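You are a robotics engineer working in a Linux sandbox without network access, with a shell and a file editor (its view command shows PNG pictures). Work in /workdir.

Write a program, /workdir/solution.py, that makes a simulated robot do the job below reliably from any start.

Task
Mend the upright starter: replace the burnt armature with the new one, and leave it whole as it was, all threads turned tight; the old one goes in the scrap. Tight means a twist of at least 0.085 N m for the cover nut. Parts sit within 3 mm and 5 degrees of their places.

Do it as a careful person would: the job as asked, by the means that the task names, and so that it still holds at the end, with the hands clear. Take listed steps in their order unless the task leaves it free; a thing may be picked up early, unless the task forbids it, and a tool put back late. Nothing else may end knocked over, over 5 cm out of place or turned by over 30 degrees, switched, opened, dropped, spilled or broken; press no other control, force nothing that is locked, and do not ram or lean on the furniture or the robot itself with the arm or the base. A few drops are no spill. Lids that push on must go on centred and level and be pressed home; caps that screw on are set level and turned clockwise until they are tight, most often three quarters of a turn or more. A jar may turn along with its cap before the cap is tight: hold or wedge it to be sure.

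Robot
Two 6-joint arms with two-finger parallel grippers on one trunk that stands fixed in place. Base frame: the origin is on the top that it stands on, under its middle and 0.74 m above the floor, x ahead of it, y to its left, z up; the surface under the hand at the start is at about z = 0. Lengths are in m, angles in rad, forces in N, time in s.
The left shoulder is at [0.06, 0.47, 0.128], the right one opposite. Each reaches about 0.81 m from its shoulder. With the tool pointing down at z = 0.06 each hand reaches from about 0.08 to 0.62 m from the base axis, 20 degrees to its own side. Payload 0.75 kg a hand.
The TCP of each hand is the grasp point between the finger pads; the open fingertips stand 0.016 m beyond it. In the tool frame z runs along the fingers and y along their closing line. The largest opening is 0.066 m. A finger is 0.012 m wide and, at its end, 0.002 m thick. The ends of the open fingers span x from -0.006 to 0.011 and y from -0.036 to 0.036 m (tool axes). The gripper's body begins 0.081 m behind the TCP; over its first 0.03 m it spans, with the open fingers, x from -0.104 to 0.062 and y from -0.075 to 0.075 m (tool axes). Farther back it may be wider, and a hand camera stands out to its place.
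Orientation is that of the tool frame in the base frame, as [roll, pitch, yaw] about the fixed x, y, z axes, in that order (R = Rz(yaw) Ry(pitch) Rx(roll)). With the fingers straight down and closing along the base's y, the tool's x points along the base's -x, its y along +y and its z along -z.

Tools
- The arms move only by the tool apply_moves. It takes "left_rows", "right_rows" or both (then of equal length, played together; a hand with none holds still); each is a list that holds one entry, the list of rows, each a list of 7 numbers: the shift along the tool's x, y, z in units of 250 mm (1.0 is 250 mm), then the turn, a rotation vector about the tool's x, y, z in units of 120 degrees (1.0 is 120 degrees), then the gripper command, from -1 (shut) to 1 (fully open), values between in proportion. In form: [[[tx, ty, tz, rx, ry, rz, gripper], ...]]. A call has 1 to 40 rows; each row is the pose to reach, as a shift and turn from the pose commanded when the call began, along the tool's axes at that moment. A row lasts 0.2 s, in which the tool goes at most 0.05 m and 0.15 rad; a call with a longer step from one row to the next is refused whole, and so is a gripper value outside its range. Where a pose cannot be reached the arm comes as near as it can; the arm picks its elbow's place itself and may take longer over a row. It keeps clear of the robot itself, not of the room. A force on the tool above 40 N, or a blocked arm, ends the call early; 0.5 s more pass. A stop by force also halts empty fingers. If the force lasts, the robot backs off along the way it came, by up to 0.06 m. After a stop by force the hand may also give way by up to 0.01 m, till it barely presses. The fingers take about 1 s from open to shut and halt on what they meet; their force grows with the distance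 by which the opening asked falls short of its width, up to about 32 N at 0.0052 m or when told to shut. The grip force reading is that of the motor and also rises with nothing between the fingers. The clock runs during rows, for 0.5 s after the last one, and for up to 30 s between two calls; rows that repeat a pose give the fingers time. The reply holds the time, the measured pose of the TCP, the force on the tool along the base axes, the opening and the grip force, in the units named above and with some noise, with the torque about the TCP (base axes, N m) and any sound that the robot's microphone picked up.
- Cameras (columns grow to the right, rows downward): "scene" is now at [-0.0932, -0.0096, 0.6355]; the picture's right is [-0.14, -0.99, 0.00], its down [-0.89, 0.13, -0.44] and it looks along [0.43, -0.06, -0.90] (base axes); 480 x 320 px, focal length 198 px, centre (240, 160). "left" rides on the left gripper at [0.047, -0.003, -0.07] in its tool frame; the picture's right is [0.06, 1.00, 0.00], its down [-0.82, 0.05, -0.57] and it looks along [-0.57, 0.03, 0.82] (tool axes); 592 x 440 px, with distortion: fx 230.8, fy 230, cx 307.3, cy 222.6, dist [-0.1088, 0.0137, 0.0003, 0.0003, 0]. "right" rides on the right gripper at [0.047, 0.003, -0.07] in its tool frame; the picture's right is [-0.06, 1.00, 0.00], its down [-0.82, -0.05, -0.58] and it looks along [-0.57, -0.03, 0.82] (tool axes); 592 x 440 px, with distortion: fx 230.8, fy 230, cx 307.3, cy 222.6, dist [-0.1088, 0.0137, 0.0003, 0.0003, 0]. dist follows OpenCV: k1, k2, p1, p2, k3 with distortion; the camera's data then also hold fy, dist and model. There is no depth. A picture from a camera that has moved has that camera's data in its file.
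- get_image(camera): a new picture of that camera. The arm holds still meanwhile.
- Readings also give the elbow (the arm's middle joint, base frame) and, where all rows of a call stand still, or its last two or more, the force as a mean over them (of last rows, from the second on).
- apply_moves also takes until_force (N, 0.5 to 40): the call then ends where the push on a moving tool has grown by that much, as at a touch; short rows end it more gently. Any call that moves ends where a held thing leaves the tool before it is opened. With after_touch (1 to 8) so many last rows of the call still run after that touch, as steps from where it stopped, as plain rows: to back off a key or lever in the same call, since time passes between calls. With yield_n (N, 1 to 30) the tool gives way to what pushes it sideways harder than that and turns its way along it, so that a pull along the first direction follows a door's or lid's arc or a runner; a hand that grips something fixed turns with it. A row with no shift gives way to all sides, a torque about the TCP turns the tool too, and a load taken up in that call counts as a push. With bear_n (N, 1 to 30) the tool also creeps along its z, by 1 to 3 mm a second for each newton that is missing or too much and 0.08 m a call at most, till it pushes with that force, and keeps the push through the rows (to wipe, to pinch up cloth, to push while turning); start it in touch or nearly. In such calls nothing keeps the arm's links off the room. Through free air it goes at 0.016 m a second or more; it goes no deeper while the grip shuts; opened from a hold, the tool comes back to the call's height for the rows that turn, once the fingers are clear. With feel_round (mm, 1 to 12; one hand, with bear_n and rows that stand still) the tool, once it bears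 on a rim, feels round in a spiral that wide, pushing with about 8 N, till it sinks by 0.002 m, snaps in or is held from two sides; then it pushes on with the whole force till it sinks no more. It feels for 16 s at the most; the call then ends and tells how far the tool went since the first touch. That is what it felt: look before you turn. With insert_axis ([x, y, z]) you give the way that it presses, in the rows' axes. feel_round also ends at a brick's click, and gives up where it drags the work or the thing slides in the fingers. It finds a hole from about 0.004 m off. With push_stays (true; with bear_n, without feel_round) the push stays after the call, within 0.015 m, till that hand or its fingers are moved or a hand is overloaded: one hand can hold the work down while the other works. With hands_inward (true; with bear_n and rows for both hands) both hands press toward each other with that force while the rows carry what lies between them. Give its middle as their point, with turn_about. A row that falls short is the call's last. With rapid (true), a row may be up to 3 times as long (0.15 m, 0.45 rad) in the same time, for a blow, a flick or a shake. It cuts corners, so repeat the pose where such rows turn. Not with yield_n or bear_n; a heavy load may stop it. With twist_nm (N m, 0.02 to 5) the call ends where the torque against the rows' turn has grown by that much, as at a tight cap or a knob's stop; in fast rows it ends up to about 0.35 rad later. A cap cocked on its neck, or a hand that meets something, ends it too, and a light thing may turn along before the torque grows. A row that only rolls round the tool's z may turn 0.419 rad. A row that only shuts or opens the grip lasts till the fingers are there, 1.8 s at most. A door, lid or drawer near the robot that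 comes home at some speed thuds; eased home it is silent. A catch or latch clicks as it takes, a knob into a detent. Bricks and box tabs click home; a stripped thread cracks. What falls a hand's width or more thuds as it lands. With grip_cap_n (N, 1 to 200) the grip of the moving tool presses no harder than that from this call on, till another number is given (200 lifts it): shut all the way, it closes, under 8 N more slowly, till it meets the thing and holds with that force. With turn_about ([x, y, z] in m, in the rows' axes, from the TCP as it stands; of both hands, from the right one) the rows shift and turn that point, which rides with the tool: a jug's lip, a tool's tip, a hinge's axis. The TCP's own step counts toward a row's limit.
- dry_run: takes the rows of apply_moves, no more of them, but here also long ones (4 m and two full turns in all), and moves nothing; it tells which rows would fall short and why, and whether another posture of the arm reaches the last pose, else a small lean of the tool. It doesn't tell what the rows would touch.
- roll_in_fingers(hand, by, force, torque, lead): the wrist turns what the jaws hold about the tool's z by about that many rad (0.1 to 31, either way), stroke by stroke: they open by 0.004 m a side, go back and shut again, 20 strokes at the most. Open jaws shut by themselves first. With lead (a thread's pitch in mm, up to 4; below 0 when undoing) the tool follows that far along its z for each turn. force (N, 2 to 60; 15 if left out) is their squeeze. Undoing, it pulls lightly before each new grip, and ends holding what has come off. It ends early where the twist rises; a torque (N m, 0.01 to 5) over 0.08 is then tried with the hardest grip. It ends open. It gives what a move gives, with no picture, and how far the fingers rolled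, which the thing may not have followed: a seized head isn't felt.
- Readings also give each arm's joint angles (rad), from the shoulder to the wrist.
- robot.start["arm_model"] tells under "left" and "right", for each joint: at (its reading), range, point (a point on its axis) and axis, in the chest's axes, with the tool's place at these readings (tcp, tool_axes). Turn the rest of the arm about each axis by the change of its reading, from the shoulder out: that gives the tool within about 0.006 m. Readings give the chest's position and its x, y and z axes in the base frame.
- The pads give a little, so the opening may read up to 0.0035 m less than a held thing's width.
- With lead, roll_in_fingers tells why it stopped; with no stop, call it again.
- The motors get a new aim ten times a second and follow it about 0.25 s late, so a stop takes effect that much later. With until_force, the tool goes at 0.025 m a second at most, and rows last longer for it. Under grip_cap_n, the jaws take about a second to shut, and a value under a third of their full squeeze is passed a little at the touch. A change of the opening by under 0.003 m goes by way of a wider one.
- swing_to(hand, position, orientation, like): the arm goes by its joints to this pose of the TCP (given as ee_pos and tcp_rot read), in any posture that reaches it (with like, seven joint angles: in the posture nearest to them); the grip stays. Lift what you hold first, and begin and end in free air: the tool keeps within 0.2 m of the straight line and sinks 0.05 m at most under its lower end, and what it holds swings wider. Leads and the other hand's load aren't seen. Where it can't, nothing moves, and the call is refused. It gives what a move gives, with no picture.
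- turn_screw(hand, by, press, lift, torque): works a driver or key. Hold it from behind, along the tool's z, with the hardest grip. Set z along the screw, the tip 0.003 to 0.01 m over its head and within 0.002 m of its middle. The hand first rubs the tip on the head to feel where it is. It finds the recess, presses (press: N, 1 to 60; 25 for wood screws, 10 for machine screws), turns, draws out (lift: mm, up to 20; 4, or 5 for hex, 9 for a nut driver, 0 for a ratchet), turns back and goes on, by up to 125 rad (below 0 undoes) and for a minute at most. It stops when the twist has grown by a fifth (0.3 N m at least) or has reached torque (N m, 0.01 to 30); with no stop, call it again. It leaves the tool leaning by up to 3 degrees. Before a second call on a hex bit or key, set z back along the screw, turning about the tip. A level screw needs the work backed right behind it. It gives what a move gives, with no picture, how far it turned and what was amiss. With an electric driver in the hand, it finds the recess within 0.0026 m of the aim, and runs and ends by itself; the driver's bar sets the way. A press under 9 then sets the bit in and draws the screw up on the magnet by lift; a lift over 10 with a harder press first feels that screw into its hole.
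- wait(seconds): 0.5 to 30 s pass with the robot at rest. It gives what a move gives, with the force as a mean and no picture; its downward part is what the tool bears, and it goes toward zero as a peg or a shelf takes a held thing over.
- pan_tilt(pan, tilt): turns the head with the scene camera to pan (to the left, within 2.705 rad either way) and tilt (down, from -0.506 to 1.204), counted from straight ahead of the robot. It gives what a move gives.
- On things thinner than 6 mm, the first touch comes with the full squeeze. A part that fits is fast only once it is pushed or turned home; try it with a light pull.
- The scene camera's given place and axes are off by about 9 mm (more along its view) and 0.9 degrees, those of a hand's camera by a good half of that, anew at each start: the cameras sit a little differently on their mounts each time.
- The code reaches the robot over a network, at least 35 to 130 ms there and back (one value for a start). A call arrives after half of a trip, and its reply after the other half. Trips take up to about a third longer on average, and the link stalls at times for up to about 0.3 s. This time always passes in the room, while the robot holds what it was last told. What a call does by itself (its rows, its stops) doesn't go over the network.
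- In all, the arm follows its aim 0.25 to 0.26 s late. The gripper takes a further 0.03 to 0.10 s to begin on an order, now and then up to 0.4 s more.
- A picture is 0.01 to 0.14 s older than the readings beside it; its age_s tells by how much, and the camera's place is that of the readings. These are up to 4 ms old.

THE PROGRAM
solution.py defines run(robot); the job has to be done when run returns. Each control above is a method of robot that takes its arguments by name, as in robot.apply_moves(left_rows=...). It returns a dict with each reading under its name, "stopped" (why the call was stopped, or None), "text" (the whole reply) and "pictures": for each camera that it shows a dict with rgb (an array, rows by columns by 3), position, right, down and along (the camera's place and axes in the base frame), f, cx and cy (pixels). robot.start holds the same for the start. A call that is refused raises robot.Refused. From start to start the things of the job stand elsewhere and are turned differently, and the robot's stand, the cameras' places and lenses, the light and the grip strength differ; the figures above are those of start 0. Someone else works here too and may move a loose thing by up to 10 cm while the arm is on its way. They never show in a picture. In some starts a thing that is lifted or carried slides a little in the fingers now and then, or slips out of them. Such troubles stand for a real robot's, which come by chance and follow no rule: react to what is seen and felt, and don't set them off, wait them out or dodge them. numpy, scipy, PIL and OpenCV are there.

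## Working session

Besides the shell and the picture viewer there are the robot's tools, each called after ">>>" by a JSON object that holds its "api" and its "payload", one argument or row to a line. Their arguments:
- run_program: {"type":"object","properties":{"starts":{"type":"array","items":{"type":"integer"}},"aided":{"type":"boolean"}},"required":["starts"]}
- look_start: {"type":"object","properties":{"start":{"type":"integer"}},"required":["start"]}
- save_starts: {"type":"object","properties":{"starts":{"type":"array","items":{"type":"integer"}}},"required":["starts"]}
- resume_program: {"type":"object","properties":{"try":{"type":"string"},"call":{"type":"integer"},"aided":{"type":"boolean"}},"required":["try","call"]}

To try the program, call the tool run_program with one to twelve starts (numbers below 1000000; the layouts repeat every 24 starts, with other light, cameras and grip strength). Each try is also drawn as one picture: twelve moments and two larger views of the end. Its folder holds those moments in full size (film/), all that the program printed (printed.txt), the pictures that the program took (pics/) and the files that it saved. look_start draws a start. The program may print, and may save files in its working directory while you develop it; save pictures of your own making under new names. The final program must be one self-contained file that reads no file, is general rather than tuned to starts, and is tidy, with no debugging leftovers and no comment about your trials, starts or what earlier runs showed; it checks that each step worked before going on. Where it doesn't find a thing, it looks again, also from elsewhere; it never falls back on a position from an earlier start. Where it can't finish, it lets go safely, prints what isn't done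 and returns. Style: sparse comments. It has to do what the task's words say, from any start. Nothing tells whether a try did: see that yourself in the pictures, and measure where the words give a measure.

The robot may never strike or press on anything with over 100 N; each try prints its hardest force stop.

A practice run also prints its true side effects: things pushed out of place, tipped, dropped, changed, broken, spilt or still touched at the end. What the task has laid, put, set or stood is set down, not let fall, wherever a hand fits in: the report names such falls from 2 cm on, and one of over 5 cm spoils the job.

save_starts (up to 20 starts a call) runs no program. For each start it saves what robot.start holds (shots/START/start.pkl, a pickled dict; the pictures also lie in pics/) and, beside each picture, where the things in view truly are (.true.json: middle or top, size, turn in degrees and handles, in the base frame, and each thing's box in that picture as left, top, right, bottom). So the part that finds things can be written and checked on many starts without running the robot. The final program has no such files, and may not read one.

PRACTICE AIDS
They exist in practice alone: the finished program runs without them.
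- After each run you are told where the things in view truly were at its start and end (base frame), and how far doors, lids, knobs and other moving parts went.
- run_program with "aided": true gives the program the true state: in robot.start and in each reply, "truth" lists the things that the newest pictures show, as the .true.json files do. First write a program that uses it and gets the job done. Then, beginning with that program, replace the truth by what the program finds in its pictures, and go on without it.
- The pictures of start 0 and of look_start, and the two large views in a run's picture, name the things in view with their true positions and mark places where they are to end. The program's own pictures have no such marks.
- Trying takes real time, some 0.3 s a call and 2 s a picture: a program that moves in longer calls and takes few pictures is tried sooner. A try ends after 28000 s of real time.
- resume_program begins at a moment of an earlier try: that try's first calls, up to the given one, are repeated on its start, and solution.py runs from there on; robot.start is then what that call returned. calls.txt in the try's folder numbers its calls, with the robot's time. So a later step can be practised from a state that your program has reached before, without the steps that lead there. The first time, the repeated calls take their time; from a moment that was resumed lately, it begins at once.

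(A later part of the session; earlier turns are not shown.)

```bash
cd /workdir/src; cat e_room.py f_job.py dev.py
```

```text
# ---------------------------------------------------------------- clearance

def hand_points():
    """Points on the left finger when shut, and on the gripper's body."""
    tip = np.array([(-2, 0, 16.5), (9, 0, 16.5), (-2, 2.5, 16.5), (9, 2.5, 16.5)])
    heel = np.array([(-24, 6, -45), (21, 6, -45), (-24, 25, -45), (21, 26, -45)])
    ends = [tip + (heel - tip) * t for t in np.linspace(0, 1, 14) ** 1.3]
    finger = [end[i] + (end[i + 1] - end[i]) * t for end in ends for i in (0, 2) for t in (0, 0.33, 0.67, 1)]
    finger = np.vstack([finger, lattice([-24, -9, 6, 21], [6, 18, 30], [-54, -63, -72, -81])])
    body = [lattice([-30, -15, 0, 15, 30], np.arange(-72, 73, 12), [-84, -112]),
            lattice([30, 45, 60], [-18, -6, 6, 18], [-61, -76, -91, -112]),
            lattice([-105, -88, -70, -50], [-22, -7, 7, 22], [-96, -116, -137]),
            lattice([-32, 0, 32], [-42, -14, 14, 42], [-135, -160, -185, -210])]
    return finger * MM, np.vstack(body) * MM


FINGER, BODY = hand_points()


class Room:
    """The things that a hand must keep clear of, as (shape, pose, margin)."""

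    def __init__(self, things):
        frame = Shape()
        frame.cylinder(60, 0, 30, x=15)
        frame.cylinder(32, 30, 650, x=10)
        things = things + [(frame, np.eye(4), 0.01)]
        for y in (-470, 470):
            foot = Shape()
            foot.cylinder(105, 0, 85)
            foot.cylinder(60, 85, 170)
            things.append((foot, pose(np.array([60, y, 0]) * MM), 0.01))
        self.things = [(Shape((shape, T)).solids, T[:3, 3], shape.size(), margin) for shape, T, margin in things]

    def distance(self, points, radii):
        least = (points[:, 2] - radii).min()
        for solids, centre, size, margin in self.things:
            near = norm(points - centre) < size + 0.04 + radii
            if near.any():
                P, r = points[near], radii[near] + margin
                least = min(least, *(((P @ N.T - d).max(1) - r).min() for N, d in solids))
        return min(least, 0.03)

    def clearance(self, arm, q, opening, load=np.zeros((0, 3))):
        """How much room the arm has at these readings, with points of a load in the tool frame."""
        T, finger = arm.tool(q), FINGER + opening / 2 * Y
        wrist, elbow = apply(T, -HAND * Z), arm.shoulder + rot(arm.sign * q[0] * Z) @ rot(q[1] * Y) @ UPPER
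        points = np.vstack([apply(T, np.vstack([finger, finger * [1, -1, 1], load, BODY])), np.linspace(wrist, elbow, 6)])
        return self.distance(points, np.repeat([0, 0.005, 0.045], [2 * len(finger) + len(load), len(BODY), 6]))

    def admits(self, arm, poses, opening, ease=0.0):
        """Whether the tool can pass through these poses; ease from 0 to 1 asks for room to spare."""
        return arm.reaches(*poses, margin=0.01 + 0.12 * ease) and all(
            self.clearance(arm, arm.joints(T), opening) > 0.002 * ease for T in poses)

    def route(self, arm, goal, opening, load):
        """Joint angles to pass on the way to goal, with the arm drawn up as far as needed."""
        room = lambda q: self.clearance(arm, q, opening, load)
        ends = [(arm.tool(q), room(q)) for q in (arm.q, goal)]
        lifts, best = (0, 0.08, 0.18, 0.32, 0.55), (-np.inf, None)
        for a, b in sorted(((a, b) for a in lifts for b in lifts), key=sum):
            stops = [arm.q, arm.q - a * np.eye(6)[1], goal - b * np.eye(6)[1], goal]
            spare = np.inf
            for q in (q for p in zip(stops, stops[1:]) for q in np.linspace(*p, int(norm(p[1] - p[0]) / 0.04) + 2)):
                T = arm.tool(q)
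                needed = min(0.025, *(there + 0.12 * norm(gap(E, T) * [1, 1, 0.3, 0.1, 0.1, 0.1]) for E, there in ends))
                low = apply(T, np.vstack([load, TIP * Z]))[:, 2].min() - min(
                    0.06, *(0.5 * norm(gap(E, T)[:2]) for E, _ in ends))
                spare = min(spare, room(q) - needed + 0.003, low + 0.003)
                if spare < min(best[0], 0):
                    break
            best = max(best, (spare, stops), key=lambda option: option[0])
            if spare >= 0:
                break
        if best[0] < -0.02:
            raise Trouble(f"the {arm.side} arm finds no free way")
        return best[1]


# ---------------------------------------------------------------- grips

class Grip:
    """How a part sits in the tool, the opening to come with and the readings that show it held."""

    def __init__(self, hold, wide, least, most):
        self.hold, self.wide, self.least, self.most = hold, wide, least, most


def pinch(height, tilt, flip, depth, across=3.4):
    """Pose in the tool of a part pinched on its axis at this height, depth behind the fingertips."""
    R = rot(tilt * DEG * Y) @ DOWN @ rot(flip * np.pi * Z)
    return inv(pose(height * MM * Z, R) @ pose(-np.array([across * MM, 0, TIP - depth * MM])))


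def upright_grips(height, depth, *openings):
    return [Grip(pinch(height, tilt, flip, depth), *openings)
            for tilt in (0, 6, -6, 12, -12, 20, -20) for flip in (0, 1)]


COVER_GRIPS = upright_grips(8, 4, OPEN, 0.047, 0.054)
PLATE_GRIPS = upright_grips(7.3, 3, 0.056, 0.039, 0.044)
NUT_GRIP = Grip(pinch(7, 0, 0, 3.5, across=0), 0.022, 0.008, 0.0135)
CORE_GRIP = Grip(pinch(60, -90, 0, 6), 0.052, 0.033, 0.039)
COMMUTATOR_GRIPS = [Grip(pinch(97.5, -tilt, flip, 5), 0.032, 0.0185, 0.024)
                    for flip in (0, 1) for tilt in (55, 48, 62, 40, 68, 32)]


def inclined(W, angle):
    """An armature lying at W, with its commutator raised by this angle and its low end resting."""
    along = np.array([W[0, 2], W[1, 2], 0]) / norm(W[:2, 2])
    rise = max(18.3 * np.cos(angle) - 43.5 * np.sin(angle), 4.8 * np.cos(angle)) - 18.3
    return nudge(W, np.r_[rise * MM * Z, angle * np.cross(along, Z)])


def raising(W, steps=6):
    return [inclined(W, angle) for angle in np.linspace(0, 90 * DEG, steps + 1)]


# ---------------------------------------------------------------- seeing

class Thing:
    def __init__(self, name, shape, seat=None, rest=UPRIGHT, margin=0.006, weight=0.0):
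        self.name, self.shape, self.rest, self.margin, self.weight = name, shape, rest, margin, weight
        self.seat = None if seat is None else pose(np.array(seat) * MM)
        self.pose = None


def table_places(xs, ys, pitch):
    return lattice(np.arange(*xs, pitch), np.arange(*ys, pitch), 0)


class Bench:
    """The robot, and what it knows of the things before it."""

    def __init__(self, robot):
        self.robot, self.belief = robot, Belief()
        self.arms = [Arm(self, side) for side in ("left", "right")]
        self.nuts = [Thing("cover nut", ROUND_NUT, (k * STUD_X, 0, NUT_Z)) for k in (-1, 1)]
        self.cover = Thing("end cover", COVER, (0, 0, COVER_Z))
        self.plate = Thing("brush plate", PLATE, (0, 0, PLATE_Z), pose(4 * MM * Z))
        self.burnt = Thing("burnt armature", BURNT, (0, 0, ARMATURE_Z), LYING, weight=4.4)
        self.new = Thing("new armature", NEW, (0, 0, ARMATURE_Z), LYING, weight=4.4)
        self.block, self.tray = Thing("block", BLOCK), Thing("scrap tray", TRAY, margin=0.004)
        self.leaflet = Thing("leaflet", LEAFLET, margin=0.01)
        self.fitted = [self.burnt, self.plate, self.cover, *self.nuts]
        self.things = [*self.fitted, self.new, self.block, self.tray, self.leaflet]
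        self.head_error = np.zeros(3)
        self.bare = None

    def call(self, name, **arguments):
        reply = getattr(self.robot, name)(**arguments)
        for arm in self.arms:
            arm.read(reply)
        return reply

    def picture(self, camera):
        return Picture(self.robot.get_image(camera=camera)["pictures"][camera])

    def where(self, thing):
        return self.belief.starter() @ thing.seat if thing in self.fitted else thing.pose

    def starter_shape(self):
        return Shape((HOUSING, UPRIGHT), *((part.shape, part.seat) for part in self.fitted))

    def room(self, *without):
        there = [thing for thing in self.things if thing not in without and self.where(thing) is not None]
        return Room([(HOUSING, self.belief.starter(), 0.002)] + [
            (thing.shape, self.where(thing), 0.002 if thing in self.fitted else thing.margin) for thing in there])

    def travel(self, arm, goal):
        """Swing to a pose, or to joint angles, round whatever is in the way."""
        load = apply(arm.hold, arm.held.shape.points()[::3]) if arm.held else np.zeros((0, 3))
        goal = arm.joints(goal) if goal.ndim == 2 else goal
        return arm.swing(*self.room().route(arm, goal, max(arm.opening, arm.grip), load)[1:])

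    def overview(self, pan=-0.1, tilt=1.03):
        self.call("pan_tilt", pan=pan, tilt=tilt)
        picture = self.picture("scene")
        picture.camera[:3, 3] += self.head_error
        return picture

    def survey(self):
        """Find everything with the head camera, and learn both arms' errors at the starter."""
        for arm in self.arms:
            arm.sync()
            arm.swing(arm.q - 0.15 * np.eye(6)[1], PARK)
        starter = Thing("starter", self.starter_shape())
        sought = {starter: ((0.05, 0.55), (-0.35, 0.35), 0.012), self.new: ((0, 0.6), (-0.5, 0.4), 0.007),
                  self.block: ((0, 0.6), (-0.5, 0.25), 0.01), self.tray: ((0, 0.6), (-0.65, 0.3), 0.012),
                  self.leaflet: ((0.2, 0.7), (-0.3, 0.3), 0.015)}
        scores = dict.fromkeys(sought, 0.25)
        for view in ((-0.1, 1.03), (-0.45, 0.95), (0.25, 1.15)):
            picture = self.overview(*view)
            self.bare = self.bare or picture
            for thing in [thing for thing in sought if scores[thing] < 0.5]:
                yaws = np.arange(-45, 46, 5) if thing is self.leaflet else np.arange(0, 360, 15)
                score, T, _ = hunt(picture, thing.shape, [thing.rest], table_places(*sought[thing]), 0.003, yaws * DEG)
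                if score > scores[thing]:
                    scores[thing], thing.pose = score, flat(T @ inv(thing.rest)) @ thing.rest
            if min(scores.values()) >= 0.5:
                break
        for thing in (starter, self.new, self.tray):
            if thing.pose is None:
                raise Trouble(f"the {thing.name} isn't found")
        self.belief.place_starter(starter.pose, 0.015, 2 * DEG)
        for arm in sorted(self.arms, key=lambda arm: -norm(arm.shoulder - starter.pose[:3, 3])):
            self.calibrate(arm)
            self.travel(arm, PARK)
        self.head_error = (self.belief.starter() - starter.pose)[:3, 3]
        self.bare.camera[:3, 3] += self.head_error
        for thing in self.things:
            if thing.pose is not None:
                thing.pose = pose(self.head_error) @ thing.pose

    def calibrate(self, arm):
        self.sight_fingers(arm)
        seen = 0
        for turn, pitch, roll, up in ((0, 0.25, 0, 0.1), (1.3, 0, 0.3, 0.07), (2.6, -0.3, 0, 0.06), (-0.2, 0, -0.3, 0.05),
                                      (-1.3, 0.3, 0, 0.06), (-2.6, 0, 0, 0.05)):
            top, room = apply(self.belief.starter(), STUD_TOP * MM * Z), self.room()
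            outward = heading(top - arm.shoulder)
            for lean in np.arange(0, 1, 0.15):
                R = rot(outward * Z) @ rot(-lean * Y) @ rot(turn * Z) @ rot(-pitch * Y) @ rot(roll * X) @ DOWN
                T = pose(top - R[:, 2] * (up + TIP), R)
                if arm.reaches(T, margin=0.06) and room.clearance(arm, arm.joints(T), OPEN) > 0.015:
                    self.travel(arm, T)
                    seen += self.sight(arm, arm.look())
                    break
        if seen < 2:
            raise Trouble(f"the {arm.side} hand's camera doesn't find the starter")

    def learn(self, picture, shape, predict, states, slack, least):
        """Fit a shape where the belief predicts it in the camera's frame, and correct the belief."""
        T, H = self.belief.linearise(predict, states)
        prior = H @ self.belief.P @ H.T + slack
        for widen in (2 * (np.trace(prior[:3, :3]) > 0.002 ** 2), 6):
            start = seek(picture, shape, T, widen * prior) if widen else None
            found, posterior, share = refine(picture, shape, T, prior, start)
            self.report("learn", share, gap(T, found), prior)
            if share > least:
                self.belief.learn(H, prior, gap(T, found), posterior)
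                return True
        return False

    def sight_fingers(self, arm):
        return self.learn(self.picture(arm.side), finger_shape(arm.opening), lambda: inv(arm.mount()),
                          arm.states[MOUNT], spread(0.3 * MM, 0.2 * DEG), 0.6)

    def sight(self, arm, picture):
        seen = self.learn(picture, self.starter_shape(), lambda: inv(arm.tool() @ arm.mount()) @ self.belief.starter(),
                          [0, 1, 2, *arm.states], spread(0.15 * MM, 0.05 * DEG), 0.42)
        picture.camera = arm.tool() @ arm.mount()
        return seen

    def spot(self, picture, thing, shift=0.008, turn=5 * DEG):
        """Fit a thing on the table near its known place."""
        place = flat(thing.pose @ inv(thing.rest))
        T = place @ thing.rest
        doubt = pivoted(spread([shift, shift, 0.002], [0.4 * DEG, 0.4 * DEG, turn]), (T - place)[:3, 3])
        found, share = match(picture, thing.shape, T, doubt)
        likeness = picture.likeness(thing.shape, inv(picture.camera) @ found)
        self.report("spot " + thing.name, share, gap(T, found), doubt, likeness)
        if share > 0.35 and likeness >= 0:
            thing.pose = found
            return True
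        return False

    def sight_held(self, arm, picture, slide=0.003, pivot=4 * DEG):
        """Fit the held part in the tool. Gives how well it matches."""
        tool, pad = arm.tool(), np.array([0.0034, 0, TIP - 0.005])
        doubt = pivoted(spread([slide, 0.4 * MM, slide], [1 * DEG, pivot, 1 * DEG]), arm.hold[:3, 3] - pad)
        picture.blockers = Shape()
        found, share = match(picture, arm.held.shape, tool @ arm.hold, turned(doubt, tool[:3, :3]))
        self.report("held " + arm.held.name, share, gap(arm.hold, inv(tool) @ found), doubt)
        if share > 0.3:
            arm.hold = inv(tool) @ found
        return share


import pickle, time, base64, zlib
np.set_printoptions(precision=2, suppress=True, linewidth=190)
LOG=[]
def dots(pic,items,name,s=2):
    im=cv2.resize(pic.rgb,None,fx=s,fy=s,interpolation=cv2.INTER_CUBIC)
    for k,(sh,T) in enumerate(items):
        for u,v in pic.contour(sh,T)[1]: cv2.circle(im,(int(((u+.5)*s-.5)*16),int(((v+.5)*s-.5)*16)),12,[(0,255,0),(255,0,255),(0,255,255),(255,255,0)][k%4],-1,cv2.LINE_AA,4)
    cv2.imwrite(name,im[::-1,::-1,::-1],[cv2.IMWRITE_JPEG_QUALITY,88])
class Dev(globals().get('Job',Bench)):
    n=0; truth=None
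    def __init__(self,robot):
        super().__init__(robot); self.reply=robot.start
    def call(self,name,**k):
        r=super().call(name,**k); self.n+=1; self.reply=r
        LOG.append(('call',self.n,name,k,{a:b for a,b in r.items() if a not in('pictures',)}))
        if r['stopped']: print(self.n,'STOPPED',r['stopped'][:110])
        for l in r['text'].split('\n'):
            if 'sound' in l or 'short' in l: print(self.n,'TEXT',l[:150])
        return r
    def picture(self,cam):
        r=self.robot.get_image(camera=cam); self.n+=1; self.truth=r.get('truth')
        LOG.append(('pic',self.n,cam,{k:v for k,v in r['pictures'][cam].items() if k!='rgb'},r.get('truth'),self.snap()))
        return Picture(r['pictures'][cam])
    def note(self,arm,start,at,way,run,cmd,free):
        LOG.append(('move',self.n,arm.side,start,at,way,run,cmd,arm.q.copy(),free,arm.friction.copy(),arm.load))
    def report(self,tag,share,d,S,*more):
        print(self.n,tag,'%.2f m %.0f'%(share,d@np.linalg.solve(S,d)),d[:3]*1e3,d[3:]/DEG,*['%.2f'%v for v in more])
    def say(self,arm,tag,T=None):
        r=self.reply; s=arm.side; now=arm.tool()
        e='' if T is None else 'err %s %s'%(gap(T,now)[:3]*1e3,gap(T,now)[3:]/DEG)
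        print(self.n,tag,s[0],'t',r['t'],e,'F',r[s+'_ft_force'],'T',r[s+'_torque'],'op',arm.opening,'ff',r[s+'_finger_force'])
    def tr(self,name): return [(t['centre'],t['yaw'],t['tilt']) for t in self.truth or [] if name in t['name'] and 'centre' in t]
    def snap(self):
        ix=lambda t:None if t is None else self.things.index(t)
        return pickle.loads(pickle.dumps(dict(n=self.n,x=self.belief.x,P=self.belief.P.astype(np.float32) if 0 else self.belief.P,head=self.head_error,fitted=[ix(t) for t in self.fitted],
            things=[{k:v for k,v in vars(t).items() if k in('pose','rest')} for t in self.things],
            arms=[dict({k:v for k,v in vars(a).items() if k in('friction','doubt','grip','command','hold','load','q','opening')},held=ix(a.held)) for a in self.arms])))
    def unsnap(self,s):
        self.n=s['n']; self.belief.x,self.belief.P,self.head_error=s['x'].copy(),s['P'].copy(),s['head']; self.fitted=[self.things[i] for i in s['fitted']]
        for t,v in zip(self.things,s['things']): vars(t).update(v)
        for a,v in zip(self.arms,s['arms']): vars(a).update(v); a.held=None if v['held'] is None else self.things[v['held']]
    def mark(self,name,extra=None):
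        s=self.snap(); s['extra']=extra; LOG.append(('mark',self.n,name,s)); print(self.n,'MARK',name,'t',self.reply['t'])
def restore(robot,text):
    s=pickle.loads(zlib.decompress(base64.b64decode(text))); job=Dev(robot); job.unsnap(s); job.extra=s.get('extra'); return job
def run(robot):
    try: main(robot)
    finally: pickle.dump(LOG,open('log.pkl','wb'))
```

```bash
cd /workdir/src; for f in old_dev_job.py e4.py e5.py e6.py e7.py t9.py t10.py t11.py util.py st.py; do echo "=== $f"; cat $f; done; ls /workdir /workdir/tmp /workdir/tools; nproc
```

```text
=== old_dev_job.py
import pickle, time
np.set_printoptions(precision=2, suppress=True, linewidth=170)
LOG=[]
def dots(pic,items,name,box=None,s=2):
    im=cv2.resize(pic.rgb,None,fx=s,fy=s,interpolation=cv2.INTER_CUBIC)
    for k,(sh,T) in enumerate(items):
        for u,v in pic.contour(sh,T)[1]: cv2.circle(im,(int(((u+.5)*s-.5)*16),int(((v+.5)*s-.5)*16)),12,[(0,255,0),(255,0,255),(0,255,255),(255,255,0)][k%4],-1,cv2.LINE_AA,4)
    cv2.imwrite(name,im[::-1,::-1,::-1],[cv2.IMWRITE_JPEG_QUALITY,88])
class Job:
    def __init__(self, robot):
        self.robot=robot; self.belief=Belief(); self.arms=[Arm(self,s) for s in ('left','right')]; self.n=0; self.reply=robot.start
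        self.on={}
    def call(self,name,**k):
        r=getattr(self.robot,name)(**k); self.n+=1; self.reply=r
        for a in self.arms: a.read(r)
        LOG.append(('call',self.n,name,k,{a:b for a,b in r.items() if a not in('pictures',)}))
        if r['stopped']: print(self.n,'STOPPED',r['stopped'])
        return r
    def picture(self,cam):
        r=self.robot.get_image(camera=cam); self.n+=1; self.truth=r.get('truth')
        LOG.append(('pic',self.n,cam,{k:v for k,v in r['pictures'][cam].items() if k!='rgb'},r.get('truth'),self.belief.x.copy(),[(a.q.copy(),a.opening) for a in self.arms]))
        return Picture(r['pictures'][cam])
    def note(self,arm,start,at,way,run,cmd,free):
        LOG.append(('move',self.n,arm.side,start,at,way,run,cmd,arm.q.copy(),free,arm.friction.copy()))
    def shape(self):
        return Shape((HOUSING,np.eye(4)),*self.on.values())
    def sight(self,arm,pic=None,draw=False):
        pic=pic or arm.look(); b=self.belief; sh=self.shape()
        T,H=b.linearise(lambda:inv(arm.tool()@arm.mount())@b.starter(),[0,1,2,*arm.states])
        S=H@b.P@H.T+spread(.15*MM,.05*DEG)
        st=seek(pic,sh,T,S*2) if np.trace(S[:3,:3])>(2*MM)**2 else None
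        F,C,share=refine(pic,sh,T,S,st); d=gap(T,F)
        m=d@np.linalg.solve(S,d)
        if share>.3: b.learn(H,S,d,C)
        pic.camera=arm.tool()@arm.mount()
        print(self.n,'sight',arm.side[0],'share %.2f m %.1f'%(share,m),d[:3]*1e3,d[3:]/DEG)
        if draw: dots(pic,[(sh,F)],'s%03d.jpg'%self.n)
        return pic
    def own_fingers(self,arm,pic):
        b=self.belief; T,H=b.linearise(lambda:inv(arm.mount()),arm.states[MOUNT]); S=H@b.P@H.T+spread(.3*MM,.2*DEG)
        bl=pic.blocked; pic.blocked=0*bl; sh=finger_shape(arm.opening); pic.maps={}
        F,C,share=refine(pic,sh,T,S,seek(pic,sh,T,S*2)); d=gap(T,F)
        print(self.n,'fingers share %.2f m %.1f'%(share,d@np.linalg.solve(S,d)),d[:3]*1e3,d[3:]/DEG)
        dots(pic,[(sh,F)],'f%03d.jpg'%self.n); pic.blocked=bl; pic.maps={}
        if share>.5: b.learn(H,S,d,C)
    def say(self,arm,tag,T=None):
        r=self.reply; s=arm.side; now=arm.tool(); loc=inv(self.belief.starter())@now
        e='' if T is None else 'err %s %s'%(gap(T,now)[:3]*1e3,gap(T,now)[3:]/DEG)
        print(self.n,tag,'t',r['t'],'tip',apply(loc,[0,0,TIP])*1e3,e,'F',r[s+'_ft_force'],'T',r[s+'_torque'],'op',arm.opening,'ff',r[s+'_finger_force'],'q6 %.2f'%arm.q[5])
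def hand(p,yaw,pitch=0): return pose(p,rot(yaw*Z)@rot(-pitch*Y)@DOWN)
def calibrate(job,arm):
    c=job.belief.starter()[:3,3]; az=heading(c-arm.shoulder); k=0
    for dy,pitch,roll,up in ((0,0.25,0,.1),(1.3,0,0.3,.07),(2.6,-.3,0,.06),(-.2,0,-.3,.05),(-1.3,.3,0,.06),(-2.6,0,0,.05)):
        R=rot((az+dy)*Z)@rot(-pitch*Y)@rot(roll*X)@DOWN
        for lean in (0,.15,.3,.45,.6):
            R2=rot(-lean*np.cross(Z,[np.cos(az),np.sin(az),0]))@R
            T=pose(c+.157*Z-R2[:,2]*(up+.016),R2)
            if arm.reaches(T,margin=.05): break
        else: continue
        arm.swing(arm.joints(T)); pic=job.sight(arm,draw=k==0); k+=1
        if k==4: job.own_fingers(arm,pic)
    e=job.belief.x[arm.states]; sd=np.sqrt(np.diag(job.belief.P))[arm.states]
    print('zeros',e[ZEROS]/DEG,'mount',e[6:9]*1e3,sd[6:9]*1e3,e[9:12]/DEG,'base',e[SHOULDER]*1e3,'starter',job.belief.x[:3]*[1e3,1e3,1/DEG])
def setup(robot):
    job=Job(robot); t={t['name']:t for t in robot.start['truth']}['starter can']
    job.belief.place_starter(pose(t['centre'],rot(t['yaw']*DEG*Z)),2*MM,1*DEG)
    job.on={'plate':(PLATE,pose(PLATE_Z*MM*Z)),'cover':(COVER,pose(COVER_Z*MM*Z)),-1:(ROUND_NUT,pose(np.array([-STUD_X,0,NUT_Z])*MM)),1:(ROUND_NUT,pose(np.array([STUD_X,0,NUT_Z])*MM))}
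    for a in job.arms: a.sync(); a.swing(PARK)
    return job
def run(robot):
    try: main(robot)
    finally: pickle.dump(LOG,open('log.pkl','wb'))

def flats(job,pic,nut):
    res=[]
    for a in np.arange(0,60,6)*DEG:
        F,C,sh=refine(pic,NUT,inv(pic.camera)@nut@spin(a),turned(spread([.4*MM]*3,[.1*DEG,.1*DEG,2*DEG]),pic.camera[:3,:3].T),widths=(1,.7,.5)); res.append((sh,heading((pic.camera@F)[:3,0])))
    print('flats',np.array(res)[:,0]); return max(res)[1]
def nuts(job): return [(t['centre'],t['yaw'],t['tilt']) for t in job.truth if t['name']=='cover nut']
import base64,zlib
def snapshot(job):
    return dict(n=job.n,x=job.belief.x.copy(),P=job.belief.P.copy(),arms=[(a.friction.copy(),a.doubt.copy(),a.grip,a.command.copy()) for a in job.arms],on=list(job.on))
def restore(robot,text):
    s=pickle.loads(zlib.decompress(base64.b64decode(text))); job=Job(robot); job.n=s['n']; job.belief.x,job.belief.P=s['x'],s['P']
    for a,v in zip(job.arms,s['arms']): a.friction,a.doubt,a.grip,a.command=v
    job.on={k:ON[k] for k in s['on']}; job.extra=s.get('extra'); return job
def mark(job,name,extra=None):
    s=snapshot(job); s['extra']=extra; LOG.append(('mark',job.n,name,s)); print(job.n,'MARK',name)
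ON={'plate':(PLATE,pose(PLATE_Z*MM*Z)),'cover':(COVER,pose(COVER_Z*MM*Z)),-1:(ROUND_NUT,pose(np.array([-STUD_X,0,NUT_Z])*MM)),1:(ROUND_NUT,pose(np.array([STUD_X,0,NUT_Z])*MM))}
def inhand(job,A,pic,shape,H,cov,wide=False,draw=True):
    M=inv(A.mount()); S=turned(cov,M[:3,:3]); T=M@H
    F,C,sh=refine(pic,shape,T,S,seek(pic,shape,T,S) if wide else None); N=A.mount()@F; d=gap(H,N); print(job.n,'inhand %.2f'%sh,d[:3]*1e3,d[3:]/DEG)
    if draw: dots(pic,[(shape,F)],'h%03d.jpg'%job.n,s=3)
    return N
def transit(A,T,z=.21):
    now=A.tool()
    if now[2,3]<z-.005: A.glide(raised(now,z-now[2,3]),step=.03)
    A.swing(A.joints(raised(T,max(z-T[2,3],0))))
    if T[2,3]<z-.005: A.glide(T,step=.03)
def tr(job,name): return [(t['centre'],t['yaw'],t['tilt'],t['size']) for t in job.truth if name in t['name']]
def stroke(A,angle,rise,**options):
    def row(a,z,g): return [0,0,-z/.25,0,0,a/(120*DEG),2*g/OPEN-1]
    n=int(abs(angle)/.41)+1
    rows=[row(0,0,0)]+[row(angle*(i+1)/n,0,0) for i in range(n)]+[row(angle,0,0),row(angle,0,.021)]+[row(angle*(n-1-i)/n,0,.021) for i in range(n)]+[row(0,rise,.021)]
    A.job.call('apply_moves',**{A.side+'_rows':[rows]},**options); A.command=A.command@pose(-rise*Z); A.grip=.021

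ARMATURE=NEW
ON['armature']=(ARMATURE,pose(ARMATURE_Z*MM*Z))
def put(job,A,T,tag,opening):
    transit(A,raised(T,.008),z=T[2,3]+.19); A.glide(raised(T,-.002),step=.003,free=False); job.say(A,tag,T); A.fingers(opening); A.glide(raised(A.tool(),.03)); A.look()
=== e4.py
def put(job,A,T,tag,opening):
    transit(A,raised(T,.008),z=T[2,3]+.19); A.glide(raised(T,-.001),step=.003,free=False); job.say(A,tag,T); A.fingers(opening); A.glide(raised(A.tool(),.03)); A.look()
def main(robot):
    job=restore(robot,STATE); A=job.arms[0]; A.sync(); k=1
    H=pose((0,0,TIP+.003),DOWN)
    put(job,A,pose((.36,.29,0),rot(-.5*Z))@inv(H),'nut put',.024); print(nuts(job))
    S=job.belief.starter(); nut=S@pose(np.array([k*STUD_X,0,NUT_Z])*MM); az=heading(nut[:3,3]-A.shoulder)
    T=hand(nut[:3,3]+Z*(.014+.006+TIP),az-2.6); transit(A,T)
    pic=job.sight(A); S=job.belief.starter(); nut=S@pose(np.array([k*STUD_X,0,NUT_Z])*MM)
    yaw=az-2.45+wrap(flats(job,pic,nut)-az+2.45,np.pi/3)
    T=hand(nut[:3,3]+Z*(.003+TIP),yaw); A.glide(T,step=.004); A.settle(T,within=.8*MM); job.say(A,'settled',T)
    for i in range(7): stroke(A,-5*np.pi/3,.00066); job.say(A,'stroke',T)
    A.fingers(0); A.roll(-5*np.pi/3); U=A.tool(); A.glide(raised(U,.004),free=False); job.say(A,'pulled',U); del job.on[1]
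    put(job,A,pose((.36,.24,0),rot(-.5*Z))@inv(H),'nut put',.024); print(nuts(job)); A.fingers(OPEN)
    mark(job,'nuts off')
    S=job.belief.starter(); T=S@hand((0,0,.124+TIP),0); transit(A,raised(T,.035)); job.sight(A,draw=True)
    S=job.belief.starter(); T=S@hand((0,0,.124+TIP),0); A.glide(T); A.settle(T,within=.8*MM); A.fingers(0); job.say(A,'cover gripped',T); A.look()
    U=A.tool(); H=inv(U)@S@pose(COVER_Z*MM*Z); del job.on['cover']
    for z in (.01,.03,.05): A.glide(raised(U,z),step=.004,free=False); job.say(A,'lift',raised(U,z))
    pic=A.look(); print(tr(job,'cover')[:1],tr(job,'brush'),tr(job,'armature')); H=inhand(job,A,pic,COVER,H,spread(1*MM,2*DEG))
    put(job,A,pose((.23,.285,0),rot(-1.2*Z))@inv(H),'cover put',OPEN); print(tr(job,'end cover'))
    mark(job,'cover off')
    for yaw,pitch,z in ((0,0,.17),(1.57,0,.17),(.8,.5,.16),(0,.7,.15)):
        T=S@hand((0,0,z+TIP),yaw,pitch); A.swing(A.joints(raised(T,.01))) if z<.17 or yaw else transit(A,T); job.sight(A,draw=True)
    print(tr(job,'brush'),tr(job,'armature')); mark(job,'looked')
=== e5.py
def main(robot):
    job=restore(robot,STATE); A=job.arms[0]; job.on['armature']=ON['armature']; A.fingers(.056)
    S=job.belief.starter(); T=S@hand((.003,0,.119+TIP),0); A.swing(A.joints(raised(T,.05))); job.sight(A,draw=True)
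    S=job.belief.starter(); T=S@hand((.003,0,.119+TIP),0); A.glide(raised(T,.012)); A.glide(T,step=.004); A.settle(T,within=.8*MM); A.fingers(0); job.say(A,'plate gripped',T); A.look()
    U=A.tool(); H=inv(U)@S@pose(PLATE_Z*MM*Z); del job.on['plate']
    for z in (.01,.03,.055): A.glide(raised(U,z),step=.004,free=False); job.say(A,'lift',raised(U,z))
    pic=A.look(); print(tr(job,'brush'),tr(job,'burnt'),tr(job,'can')); H=inhand(job,A,pic,PLATE,H,spread(1*MM,2*DEG))
    put(job,A,pose((.12,.25,.004),rot(-1.3*Z))@inv(H),'plate put',.056); print(tr(job,'brush'))
    A.fingers(.04); T=S@hand((.003,0,.119+TIP),0); transit(A,raised(T,.04)); job.sight(A,draw=True); mark(job,'plate off')
    A.glide(T,step=.006); A.settle(T,within=.8*MM); A.fingers(0); job.say(A,'arm gripped',T); A.look()
    U=A.tool(); H=inv(U)@S@pose(ARMATURE_Z*MM*Z); del job.on['armature']
    for z in (.01,.04,.095): A.glide(raised(U,z),step=.006,free=False); job.say(A,'lift',raised(U,z))
    print(job.call('wait',seconds=1.5)['left_mean force']); A.look(); print(tr(job,'burnt'),tr(job,'can'))
    A.glide(S@pose((0,.06,0))@inv(S)@raised(U,.1),step=.02); job.sight(A,draw=True); A.glide(S@pose((.045,.06,0))@inv(S)@raised(U,.1),step=.02); job.sight(A,draw=True)
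    def tell(tag): print(job.n,tag,'tip',(inv(S)@A.tool()@H)[:3,3]*1e3,'F',A.force,'T',job.reply['left_torque'],'op',A.opening)
    at=lambda d,z,tilt=0:S@pose(np.r_[d,z+ARMATURE_Z]*MM,rot(tilt*DEG*X))@inv(H)
    A.glide(at([0,0],100),step=.02)
    for d,tilt in (([0,0],0),([2.5,0],0),([0,0],3),([0,4],0)):
        A.glide(at(d,65,tilt),step=.01,free=False); tell('above %s %s'%(d,tilt))
        for z in (40,20,-2): A.glide(at(d,z,tilt),step=.005,free=False,relax=False); tell('   down %d'%z)
        A.glide(raised(A.tool(),.06),step=.01,free=False)
    A.glide(at([0,0],-2),step=.006,free=False); tell('home'); A.fingers(.045); A.glide(raised(A.tool(),.06)); A.look(); print(tr(job,'burnt'),tr(job,'can')); mark(job,'old back')
    u=np.array([np.cos(260*DEG),np.sin(260*DEG),0]); c=np.array([.35,.058,.0182]); W=pose(c-.057*u,np.c_[np.cross(Z,u),Z,u]); yaw=260*DEG
    for p,pitch in ((c+.05*Z,.0),(c+.04*Z+.04*u,0)):
        transit(A,hand(p+.016*Z,yaw,pitch)); pic=A.look(); T=inv(pic.camera)@W; C=turned(spread([3*MM,3*MM,1*MM],[.5*DEG,.5*DEG,3*DEG]),pic.camera[:3,:3].T)
        F,C,sh=refine(pic,ARMATURE,T,C,seek(pic,ARMATURE,T,C)); W=pic.camera@F; print('armature',sh,W[:3,3],W[:3,2]); dots(pic,[(ARMATURE,F)],'a%d.jpg'%job.n)
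    g=apply(W,[0,0,.097]); T=hand(g+(TIP-.007)*Z+.003*u,heading(W[:3,2])); A.glide(T,step=.006); A.settle(T,within=.8*MM); mark(job,'at new',(W,T))
    A.fingers(0,force=5); job.say(A,'new gripped',T); A.look()
    for a in (20,45,70,90):
        A.glide(pose(.097*(np.sin(a*DEG)*Z*.85+(np.cos(a*DEG)-1)*u))@T,step=.008,free=False); A.look(); print(a,tr(job,'new'),A.opening,job.reply['left_finger_force'])
    A.glide(raised(A.tool(),.02)); job.call('wait',seconds=2); A.look(); print(tr(job,'new'))
    A.fingers(0); A.look(); print(tr(job,'new'),A.opening); mark(job,'hung')
=== e6.py
def main(robot):
    job=restore(robot,STATE); A=job.arms[0]; job.on['armature']=ON['armature']; A.fingers(.056)
    S=job.belief.starter(); T=S@hand((.003,0,.119+TIP),0); A.swing(A.joints(raised(T,.05))); job.sight(A)
    S=job.belief.starter(); T=S@hand((.003,0,.118+TIP),0); A.glide(raised(T,.012)); A.glide(T,step=.004); A.settle(T,within=.8*MM); A.fingers(0); job.say(A,'plate gripped',T)
    U=A.tool(); H=inv(U)@S@pose(PLATE_Z*MM*Z); del job.on['plate']
    def check(tag):
        pic=A.look(); print(tag,'t',job.reply['t'],A.opening,A.force,end=' '); inhand(job,A,pic,PLATE,H,spread(2*MM,2*DEG),wide=True,draw=False)
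    check('start'); job.call('wait',seconds=4); check('waited')
    for z in (.003,.008,.015,.03,.055): A.glide(raised(U,z),step=.004,free=False); check('lift %g'%z)
    for i in range(3): job.call('wait',seconds=3); check('waited')
    T=pose((.12,.25,.004),rot(-1.3*Z))@inv(H); transit(A,raised(T,.1)); check('moved'); A.glide(raised(T,.02),step=.02); check('low')
    if A.opening<.02: return
    A.glide(raised(T,-.002),step=.003,free=False); job.say(A,'put',T); A.fingers(.056); A.glide(raised(A.tool(),.03)); A.look(); print(tr(job,'brush'))
    A.fingers(.04); T=S@hand((.003,0,.119+TIP),0); transit(A,raised(T,.04)); job.sight(A,draw=True); mark(job,'plate off')
    A.glide(T,step=.006); A.settle(T,within=.8*MM); A.fingers(0); job.say(A,'arm gripped',T); A.look()
    if not .017<A.opening<.023: return
    U=A.tool(); H=inv(U)@S@pose(ARMATURE_Z*MM*Z); del job.on['armature']
    for z in (.01,.04,.095): A.glide(raised(U,z),step=.006,free=False); job.say(A,'lift',raised(U,z))
    A.look(); print(tr(job,'burnt'),tr(job,'can'))
    A.glide(S@pose((.04,.04,0))@inv(S)@raised(U,.135),step=.02); job.sight(A,draw=True); A.glide(S@pose((.04,.0,0))@inv(S)@raised(U,.135),step=.02); job.sight(A,draw=True)
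    def tell(tag): print(job.n,tag,'tip',(inv(S)@A.tool()@H)[:3,3]*1e3,'F',A.force,'T',job.reply['left_torque'],'op',A.opening)
    at=lambda d,z,tilt=0:S@pose(np.r_[d,z+ARMATURE_Z]*MM,rot(tilt*DEG*X))@inv(H)
    A.glide(at([0,0],130),step=.02); mark(job,'old out',H)
    for d,tilt in (([0,0],0),([2.5,0],0),([0,0],3),([0,4],0)):
        A.glide(at(d,65,tilt),step=.01,free=False); tell('above %s %s'%(d,tilt))
        for z in (52,42,32,22,10,-2):
            A.glide(at(d,z,tilt),step=.005,free=False,relax=False); tell('   down %d'%z)
            if gap(at(d,z,tilt),A.tool())[2]>.004: break
        A.glide(raised(A.tool(),.02),step=.01,free=False)
=== e7.py
def main(robot):
    job=Dev(robot); job.survey(); job.mark('surveyed')
    tr={t['name']:t for t in robot.start['truth']}
    print('starter',job.belief.x[:3]*[1e3,1e3,1/DEG],tr['starter can']['centre'],tr['starter can']['yaw'],'head',job.head_error*1e3)
    for t,n in((job.new,'new armature'),(job.block,'armature block'),(job.tray,'scrap tray')): print(n,(t.pose@inv(t.rest))[:2,3]*1e3-np.array(tr[n]['centre'][:2])*1e3)
    part=job.new; room=job.room(part)
    plans=[(A,g) for g in COMMUTATOR_GRIPS[:6] for A in job.arms[::-1] if room.admits(A,[raised(part.pose,z)@inv(g.hold) for z in(0,.05)],g.wide,.3)]
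    print([(A.side,COMMUTATOR_GRIPS.index(g)) for A,g in plans]); A,g=plans[0]
    job.travel(A,raised(part.pose,.05)@inv(g.hold)); pic=A.look(); job.spot(pic,part); dots(pic,[(NEW,inv(pic.camera)@part.pose)],'a%d.jpg'%job.n)
    print((part.pose@inv(part.rest))[:3,3],job.tr('new'))
    A.grip=g.wide; A.glide(raised(part.pose,.02)@inv(g.hold)); pic=A.look(); job.spot(pic,part,.002,1*DEG)
    T=part.pose@inv(g.hold); A.glide(T,step=.004); A.settle(T,within=.8*MM); job.mark('at new',COMMUTATOR_GRIPS.index(g)); A.fingers(0); job.say(A,'gripped',T)
    A.held,A.hold=part,g.hold; W=part.pose; part.pose=None
    def check(tag,T):
        pic=A.look(); job.say(A,tag,T); job.sight_held(A,pic,pivot=8*DEG); dots(pic,[(NEW,inv(A.mount())@A.hold)],'h%d.jpg'%job.n); print('   total',gap(g.hold,A.hold)*np.repeat([1e3,1/DEG],3),job.tr('new'))
    check('gripped',T); A.load=4.4
    for z in(.006,.02,.04):
        A.glide(raised(T,z),step=.003,free=False); check('lift',raised(T,z))
    job.call('wait',seconds=4); check('waited',raised(T,.04))
    U=A.tool(); ax=U[:3,1]; 
    for sgn in(1,-1):
        q=A.q.copy(); q[4]+=sgn*.5
        if (A.tool(q)@A.hold)[2,2]>(U@A.hold)[2,2]: break
    q[1]-=.25; A.swing(A.q-.25*np.eye(6)[1],q); check('swung',A.tool(q))
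    job.call('wait',seconds=3); check('waited',A.tool(q))
=== t9.py
from t4 import *
import time
found=pickle.load(open('/workdir/tmp/found.pkl','rb'))
def layout(k):
    T=things(k); o={}
    for n in ('starter housing','new armature','armature block','scrap tray','starter leaflet'):
        F=found[k,n]; yaw=heading(F[:3,0])
        if n in T:
            y=T[n]['yaw']*DEG+(np.pi/2 if n in('new armature','starter leaflet') else 0); y=yaw+wrap(y-yaw,np.pi); o[n]=pose((*T[n]['centre'][:2],0),rot(y*Z))
            if 'leaf' in n: o[n]=o[n]@pose((-.0965,0,0))
        else: o[n]=pose((*F[:2,3],0),rot(yaw*Z))
    return o
if __name__=='__main__':
  g=COMMUTATOR_GRIPS[0]; T=LYING@inv(g.hold); print('tool z',T[:3,2],'x',T[:3,0],T[:3,3]*1e3); T=LYING@inv(CORE_GRIP.hold); print('tool z',T[:3,2],'x',T[:3,0],T[:3,3]*1e3)
  for k in range(24):
    rb=type('R',(),{})(); rb.start=pickle.load(open(f'/workdir/shots/{k}/start.pkl','rb')); job=Job(rb); L=layout(k); S=L['starter housing']; t0=time.time()
    room=Room([(HOUSING,S,.002),(BLOCK,L['armature block'],.008),(TRAY,L['scrap tray'],.004),(LEAFLET,L['starter leaflet'],.01)])
    W=L['new armature']@LYING; out=''
    def seats(A,g,ease): return [a for a in np.arange(0,360,10) if room.admits(A,[S@spin(a*DEG)@pose(z*MM*Z)@inv(g.hold) for z in (28,60,95,135)],g.wide,ease)]
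    for A in job.arms:
        out+=' | '+A.side[0]+' '
        for g in COMMUTATOR_GRIPS:
            ok=room.admits(A,[raised(W,.05)@inv(g.hold)]+[P@inv(g.hold) for P in raising(W)],g.wide,.3)
            out+='%2d '%len(seats(A,g,.3)) if ok else ' . '
    A=job.arms[1]; out+=' || '
    for g in COMMUTATOR_GRIPS:
        n=sum(room.admits(A,[P@inv(g.hold) for P in raising(L['scrap tray']@pose(.004*Z)@spin(a*DEG)@LYING)],g.wide,.3) for a in (0,20,-20,180,160,200))
        out+='%d/%-2d '%(n,len(seats(A,g,.3)) if n else 0)
    print('%2d %4.0f'%(k,heading(W[:3,2])/DEG),out,'%.1f'%(time.time()-t0))
=== t10.py
from t9 import *
k=0
rb=type('R',(),{})(); rb.start=pickle.load(open(f'/workdir/shots/{k}/start.pkl','rb')); job=Job(rb); L=layout(k); S=L['starter housing']
print([j['range'] for j in rb.start['arm_model']['left']['joints']] if 'joints' in rb.start['arm_model']['left'] else rb.start['arm_model']['left'])
room=Room([(HOUSING,S,.002),(BLOCK,L['armature block'],.008),(TRAY,L['scrap tray'],.004),(LEAFLET,L['starter leaflet'],.01)])
W=L['new armature']@LYING; A=job.arms[1]
for gi in (0,1,7):
  g=COMMUTATOR_GRIPS[gi]
  for P in raising(W): T=P@inv(g.hold); q=A.joints(T); print(q,'%.1f'%(1e3*room.clearance(A,q,g.wide)))
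  print()
for A in job.arms:
 for gi in (1,7):
  g=COMMUTATOR_GRIPS[gi]
  for a in range(0,360,30):
    print(A.side,a,*['%s %.1f'%(A.joints(T)[2:],1e3*room.clearance(A,A.joints(T),g.wide)) for T in [S@spin(a*DEG)@pose(z*MM*Z)@inv(g.hold) for z in (28,135)]])
=== t11.py
from util import *
from solution import *
for st in (0,2,14,15):
    L=log('012_start%d'%st); out=[]
    for e in L:
        if e[0]=='pic':
            for a in e[5]['arms']:
                if a['held'] is not None:
                    H=a['hold']; ax=H[:3,2]; out.append('b%.0f p%s'%(np.arccos(-ax[2])/DEG,np.round(apply(H,[0,0,.0975])[[0,2]]*1e3-[0,16],1)))
    print(st,*out)
    R=[]
    for e in L:
        if e[0]=='move' and e[11]: R.append((e[4]-e[8])*1e3)
    print(np.array(R))
ims=[cv2.imread(f'/workdir/runs/012_start{s}/{n}.jpg')[80:700,250:950] for s,n in((0,'a40'),(0,'h48'),(0,'h60'),(2,'h48'),(2,'h60'),(14,'h56'))]
tile([cv2.resize(i,None,fx=.85,fy=.85,interpolation=cv2.INTER_AREA) for i in ims],3)
=== util.py
import sys,glob,pickle,os,cv2,numpy as np
sys.path.insert(0,'/workdir')
def rundir(r): return sorted(glob.glob(f'/workdir/runs/{r}*'))[0]
def log(r): return pickle.load(open(rundir(r)+'/log.pkl','rb'))
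def pics(r):
    P=[e for e in log(r) if e[0]=='pic']; F=[f for f in sorted(glob.glob(rundir(r)+'/pics/*.png'),key=lambda f:int(os.path.basename(f).split('_')[0])) if not os.path.basename(f).startswith('000')]
    F=F[len(F)-len(P):]
    return {e[1]:(f,e) for e,f in zip(P,F)}
def data(f,e): d=dict(e[3]); d['rgb']=cv2.imread(f)[...,::-1].copy(); return d
def tile(ims,cols,fn='/workdir/tmp/a.png'):
    h=max(i.shape[0] for i in ims); w=max(i.shape[1] for i in ims); W=np.zeros(((len(ims)+cols-1)//cols*h,cols*w,3),np.uint8)
    for k,i in enumerate(ims): W[k//cols*h:k//cols*h+i.shape[0],k%cols*w:k%cols*w+i.shape[1]]=i
    cv2.imwrite(fn,W)
def label(im,t):
    im=np.ascontiguousarray(im); cv2.putText(im,str(t),(3,14),0,.5,(0,255,0),1); return im
if __name__=='__main__':
    # util.py run cols scale crop|- n n n ...
    if os.path.exists('/workdir/tmp/a.png'): os.remove('/workdir/tmp/a.png')
    r,cols,s,c=sys.argv[1:5]; P=pics(r); ims=[]
    for n in (sys.argv[5:] or P):
        f,e=P[int(n)]; im=cv2.imread(f)
        if c!='-': x0,y0,x1,y1=map(int,c.split(',')); im=im[y0:y1,x0:x1]
        im=cv2.resize(im,None,fx=float(s),fy=float(s),interpolation=cv2.INTER_CUBIC if float(s)>1 else cv2.INTER_AREA)
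        ims.append(label(im if e[2]=='scene' else im[::-1,::-1],n))
    tile(ims,int(cols))
=== st.py
from util import *
import base64,zlib
r,name=sys.argv[1:3]; s=[e for e in log(r) if e[0]=='mark' and e[2]==name][-1][3]
open('/workdir/src/state.py','w').write('STATE="%s"\n'%base64.b64encode(zlib.compress(pickle.dumps(s))).decode()); print('call',s['n'])
/workdir:
__pycache__
pics
runs
shots
solution.py
src
start0
tmp
tools

/workdir/tmp:
a.png
b.png
cal_005_start1.pkl
cal_005_start1.png
cal_005_start19.pkl
cal_005_start19.png
cal_005_start3.pkl
cal_005_start3.png
cal_005_start6.pkl
cal_005_start6.png
f014.jpg
f015.jpg
f016.jpg
f017.jpg
f032.jpg
f033.jpg
f034.jpg
f035.jpg
found.pkl
g1.pkl
g2.pkl
o1.txt
o2.txt
p.png
s.png
s000.jpg
s018.jpg
scenes0.png
scenes1.png

/workdir/tools:
c1.py
f1.py
f2.py
fk0.py
g1.py
g2.py
k1.py
k2.py
k3.py
lay.py
lay2.py
mont.py
plot.py
v0.py
v1.py
x1.py
x2.py
x3.py
xlib.py
2
```

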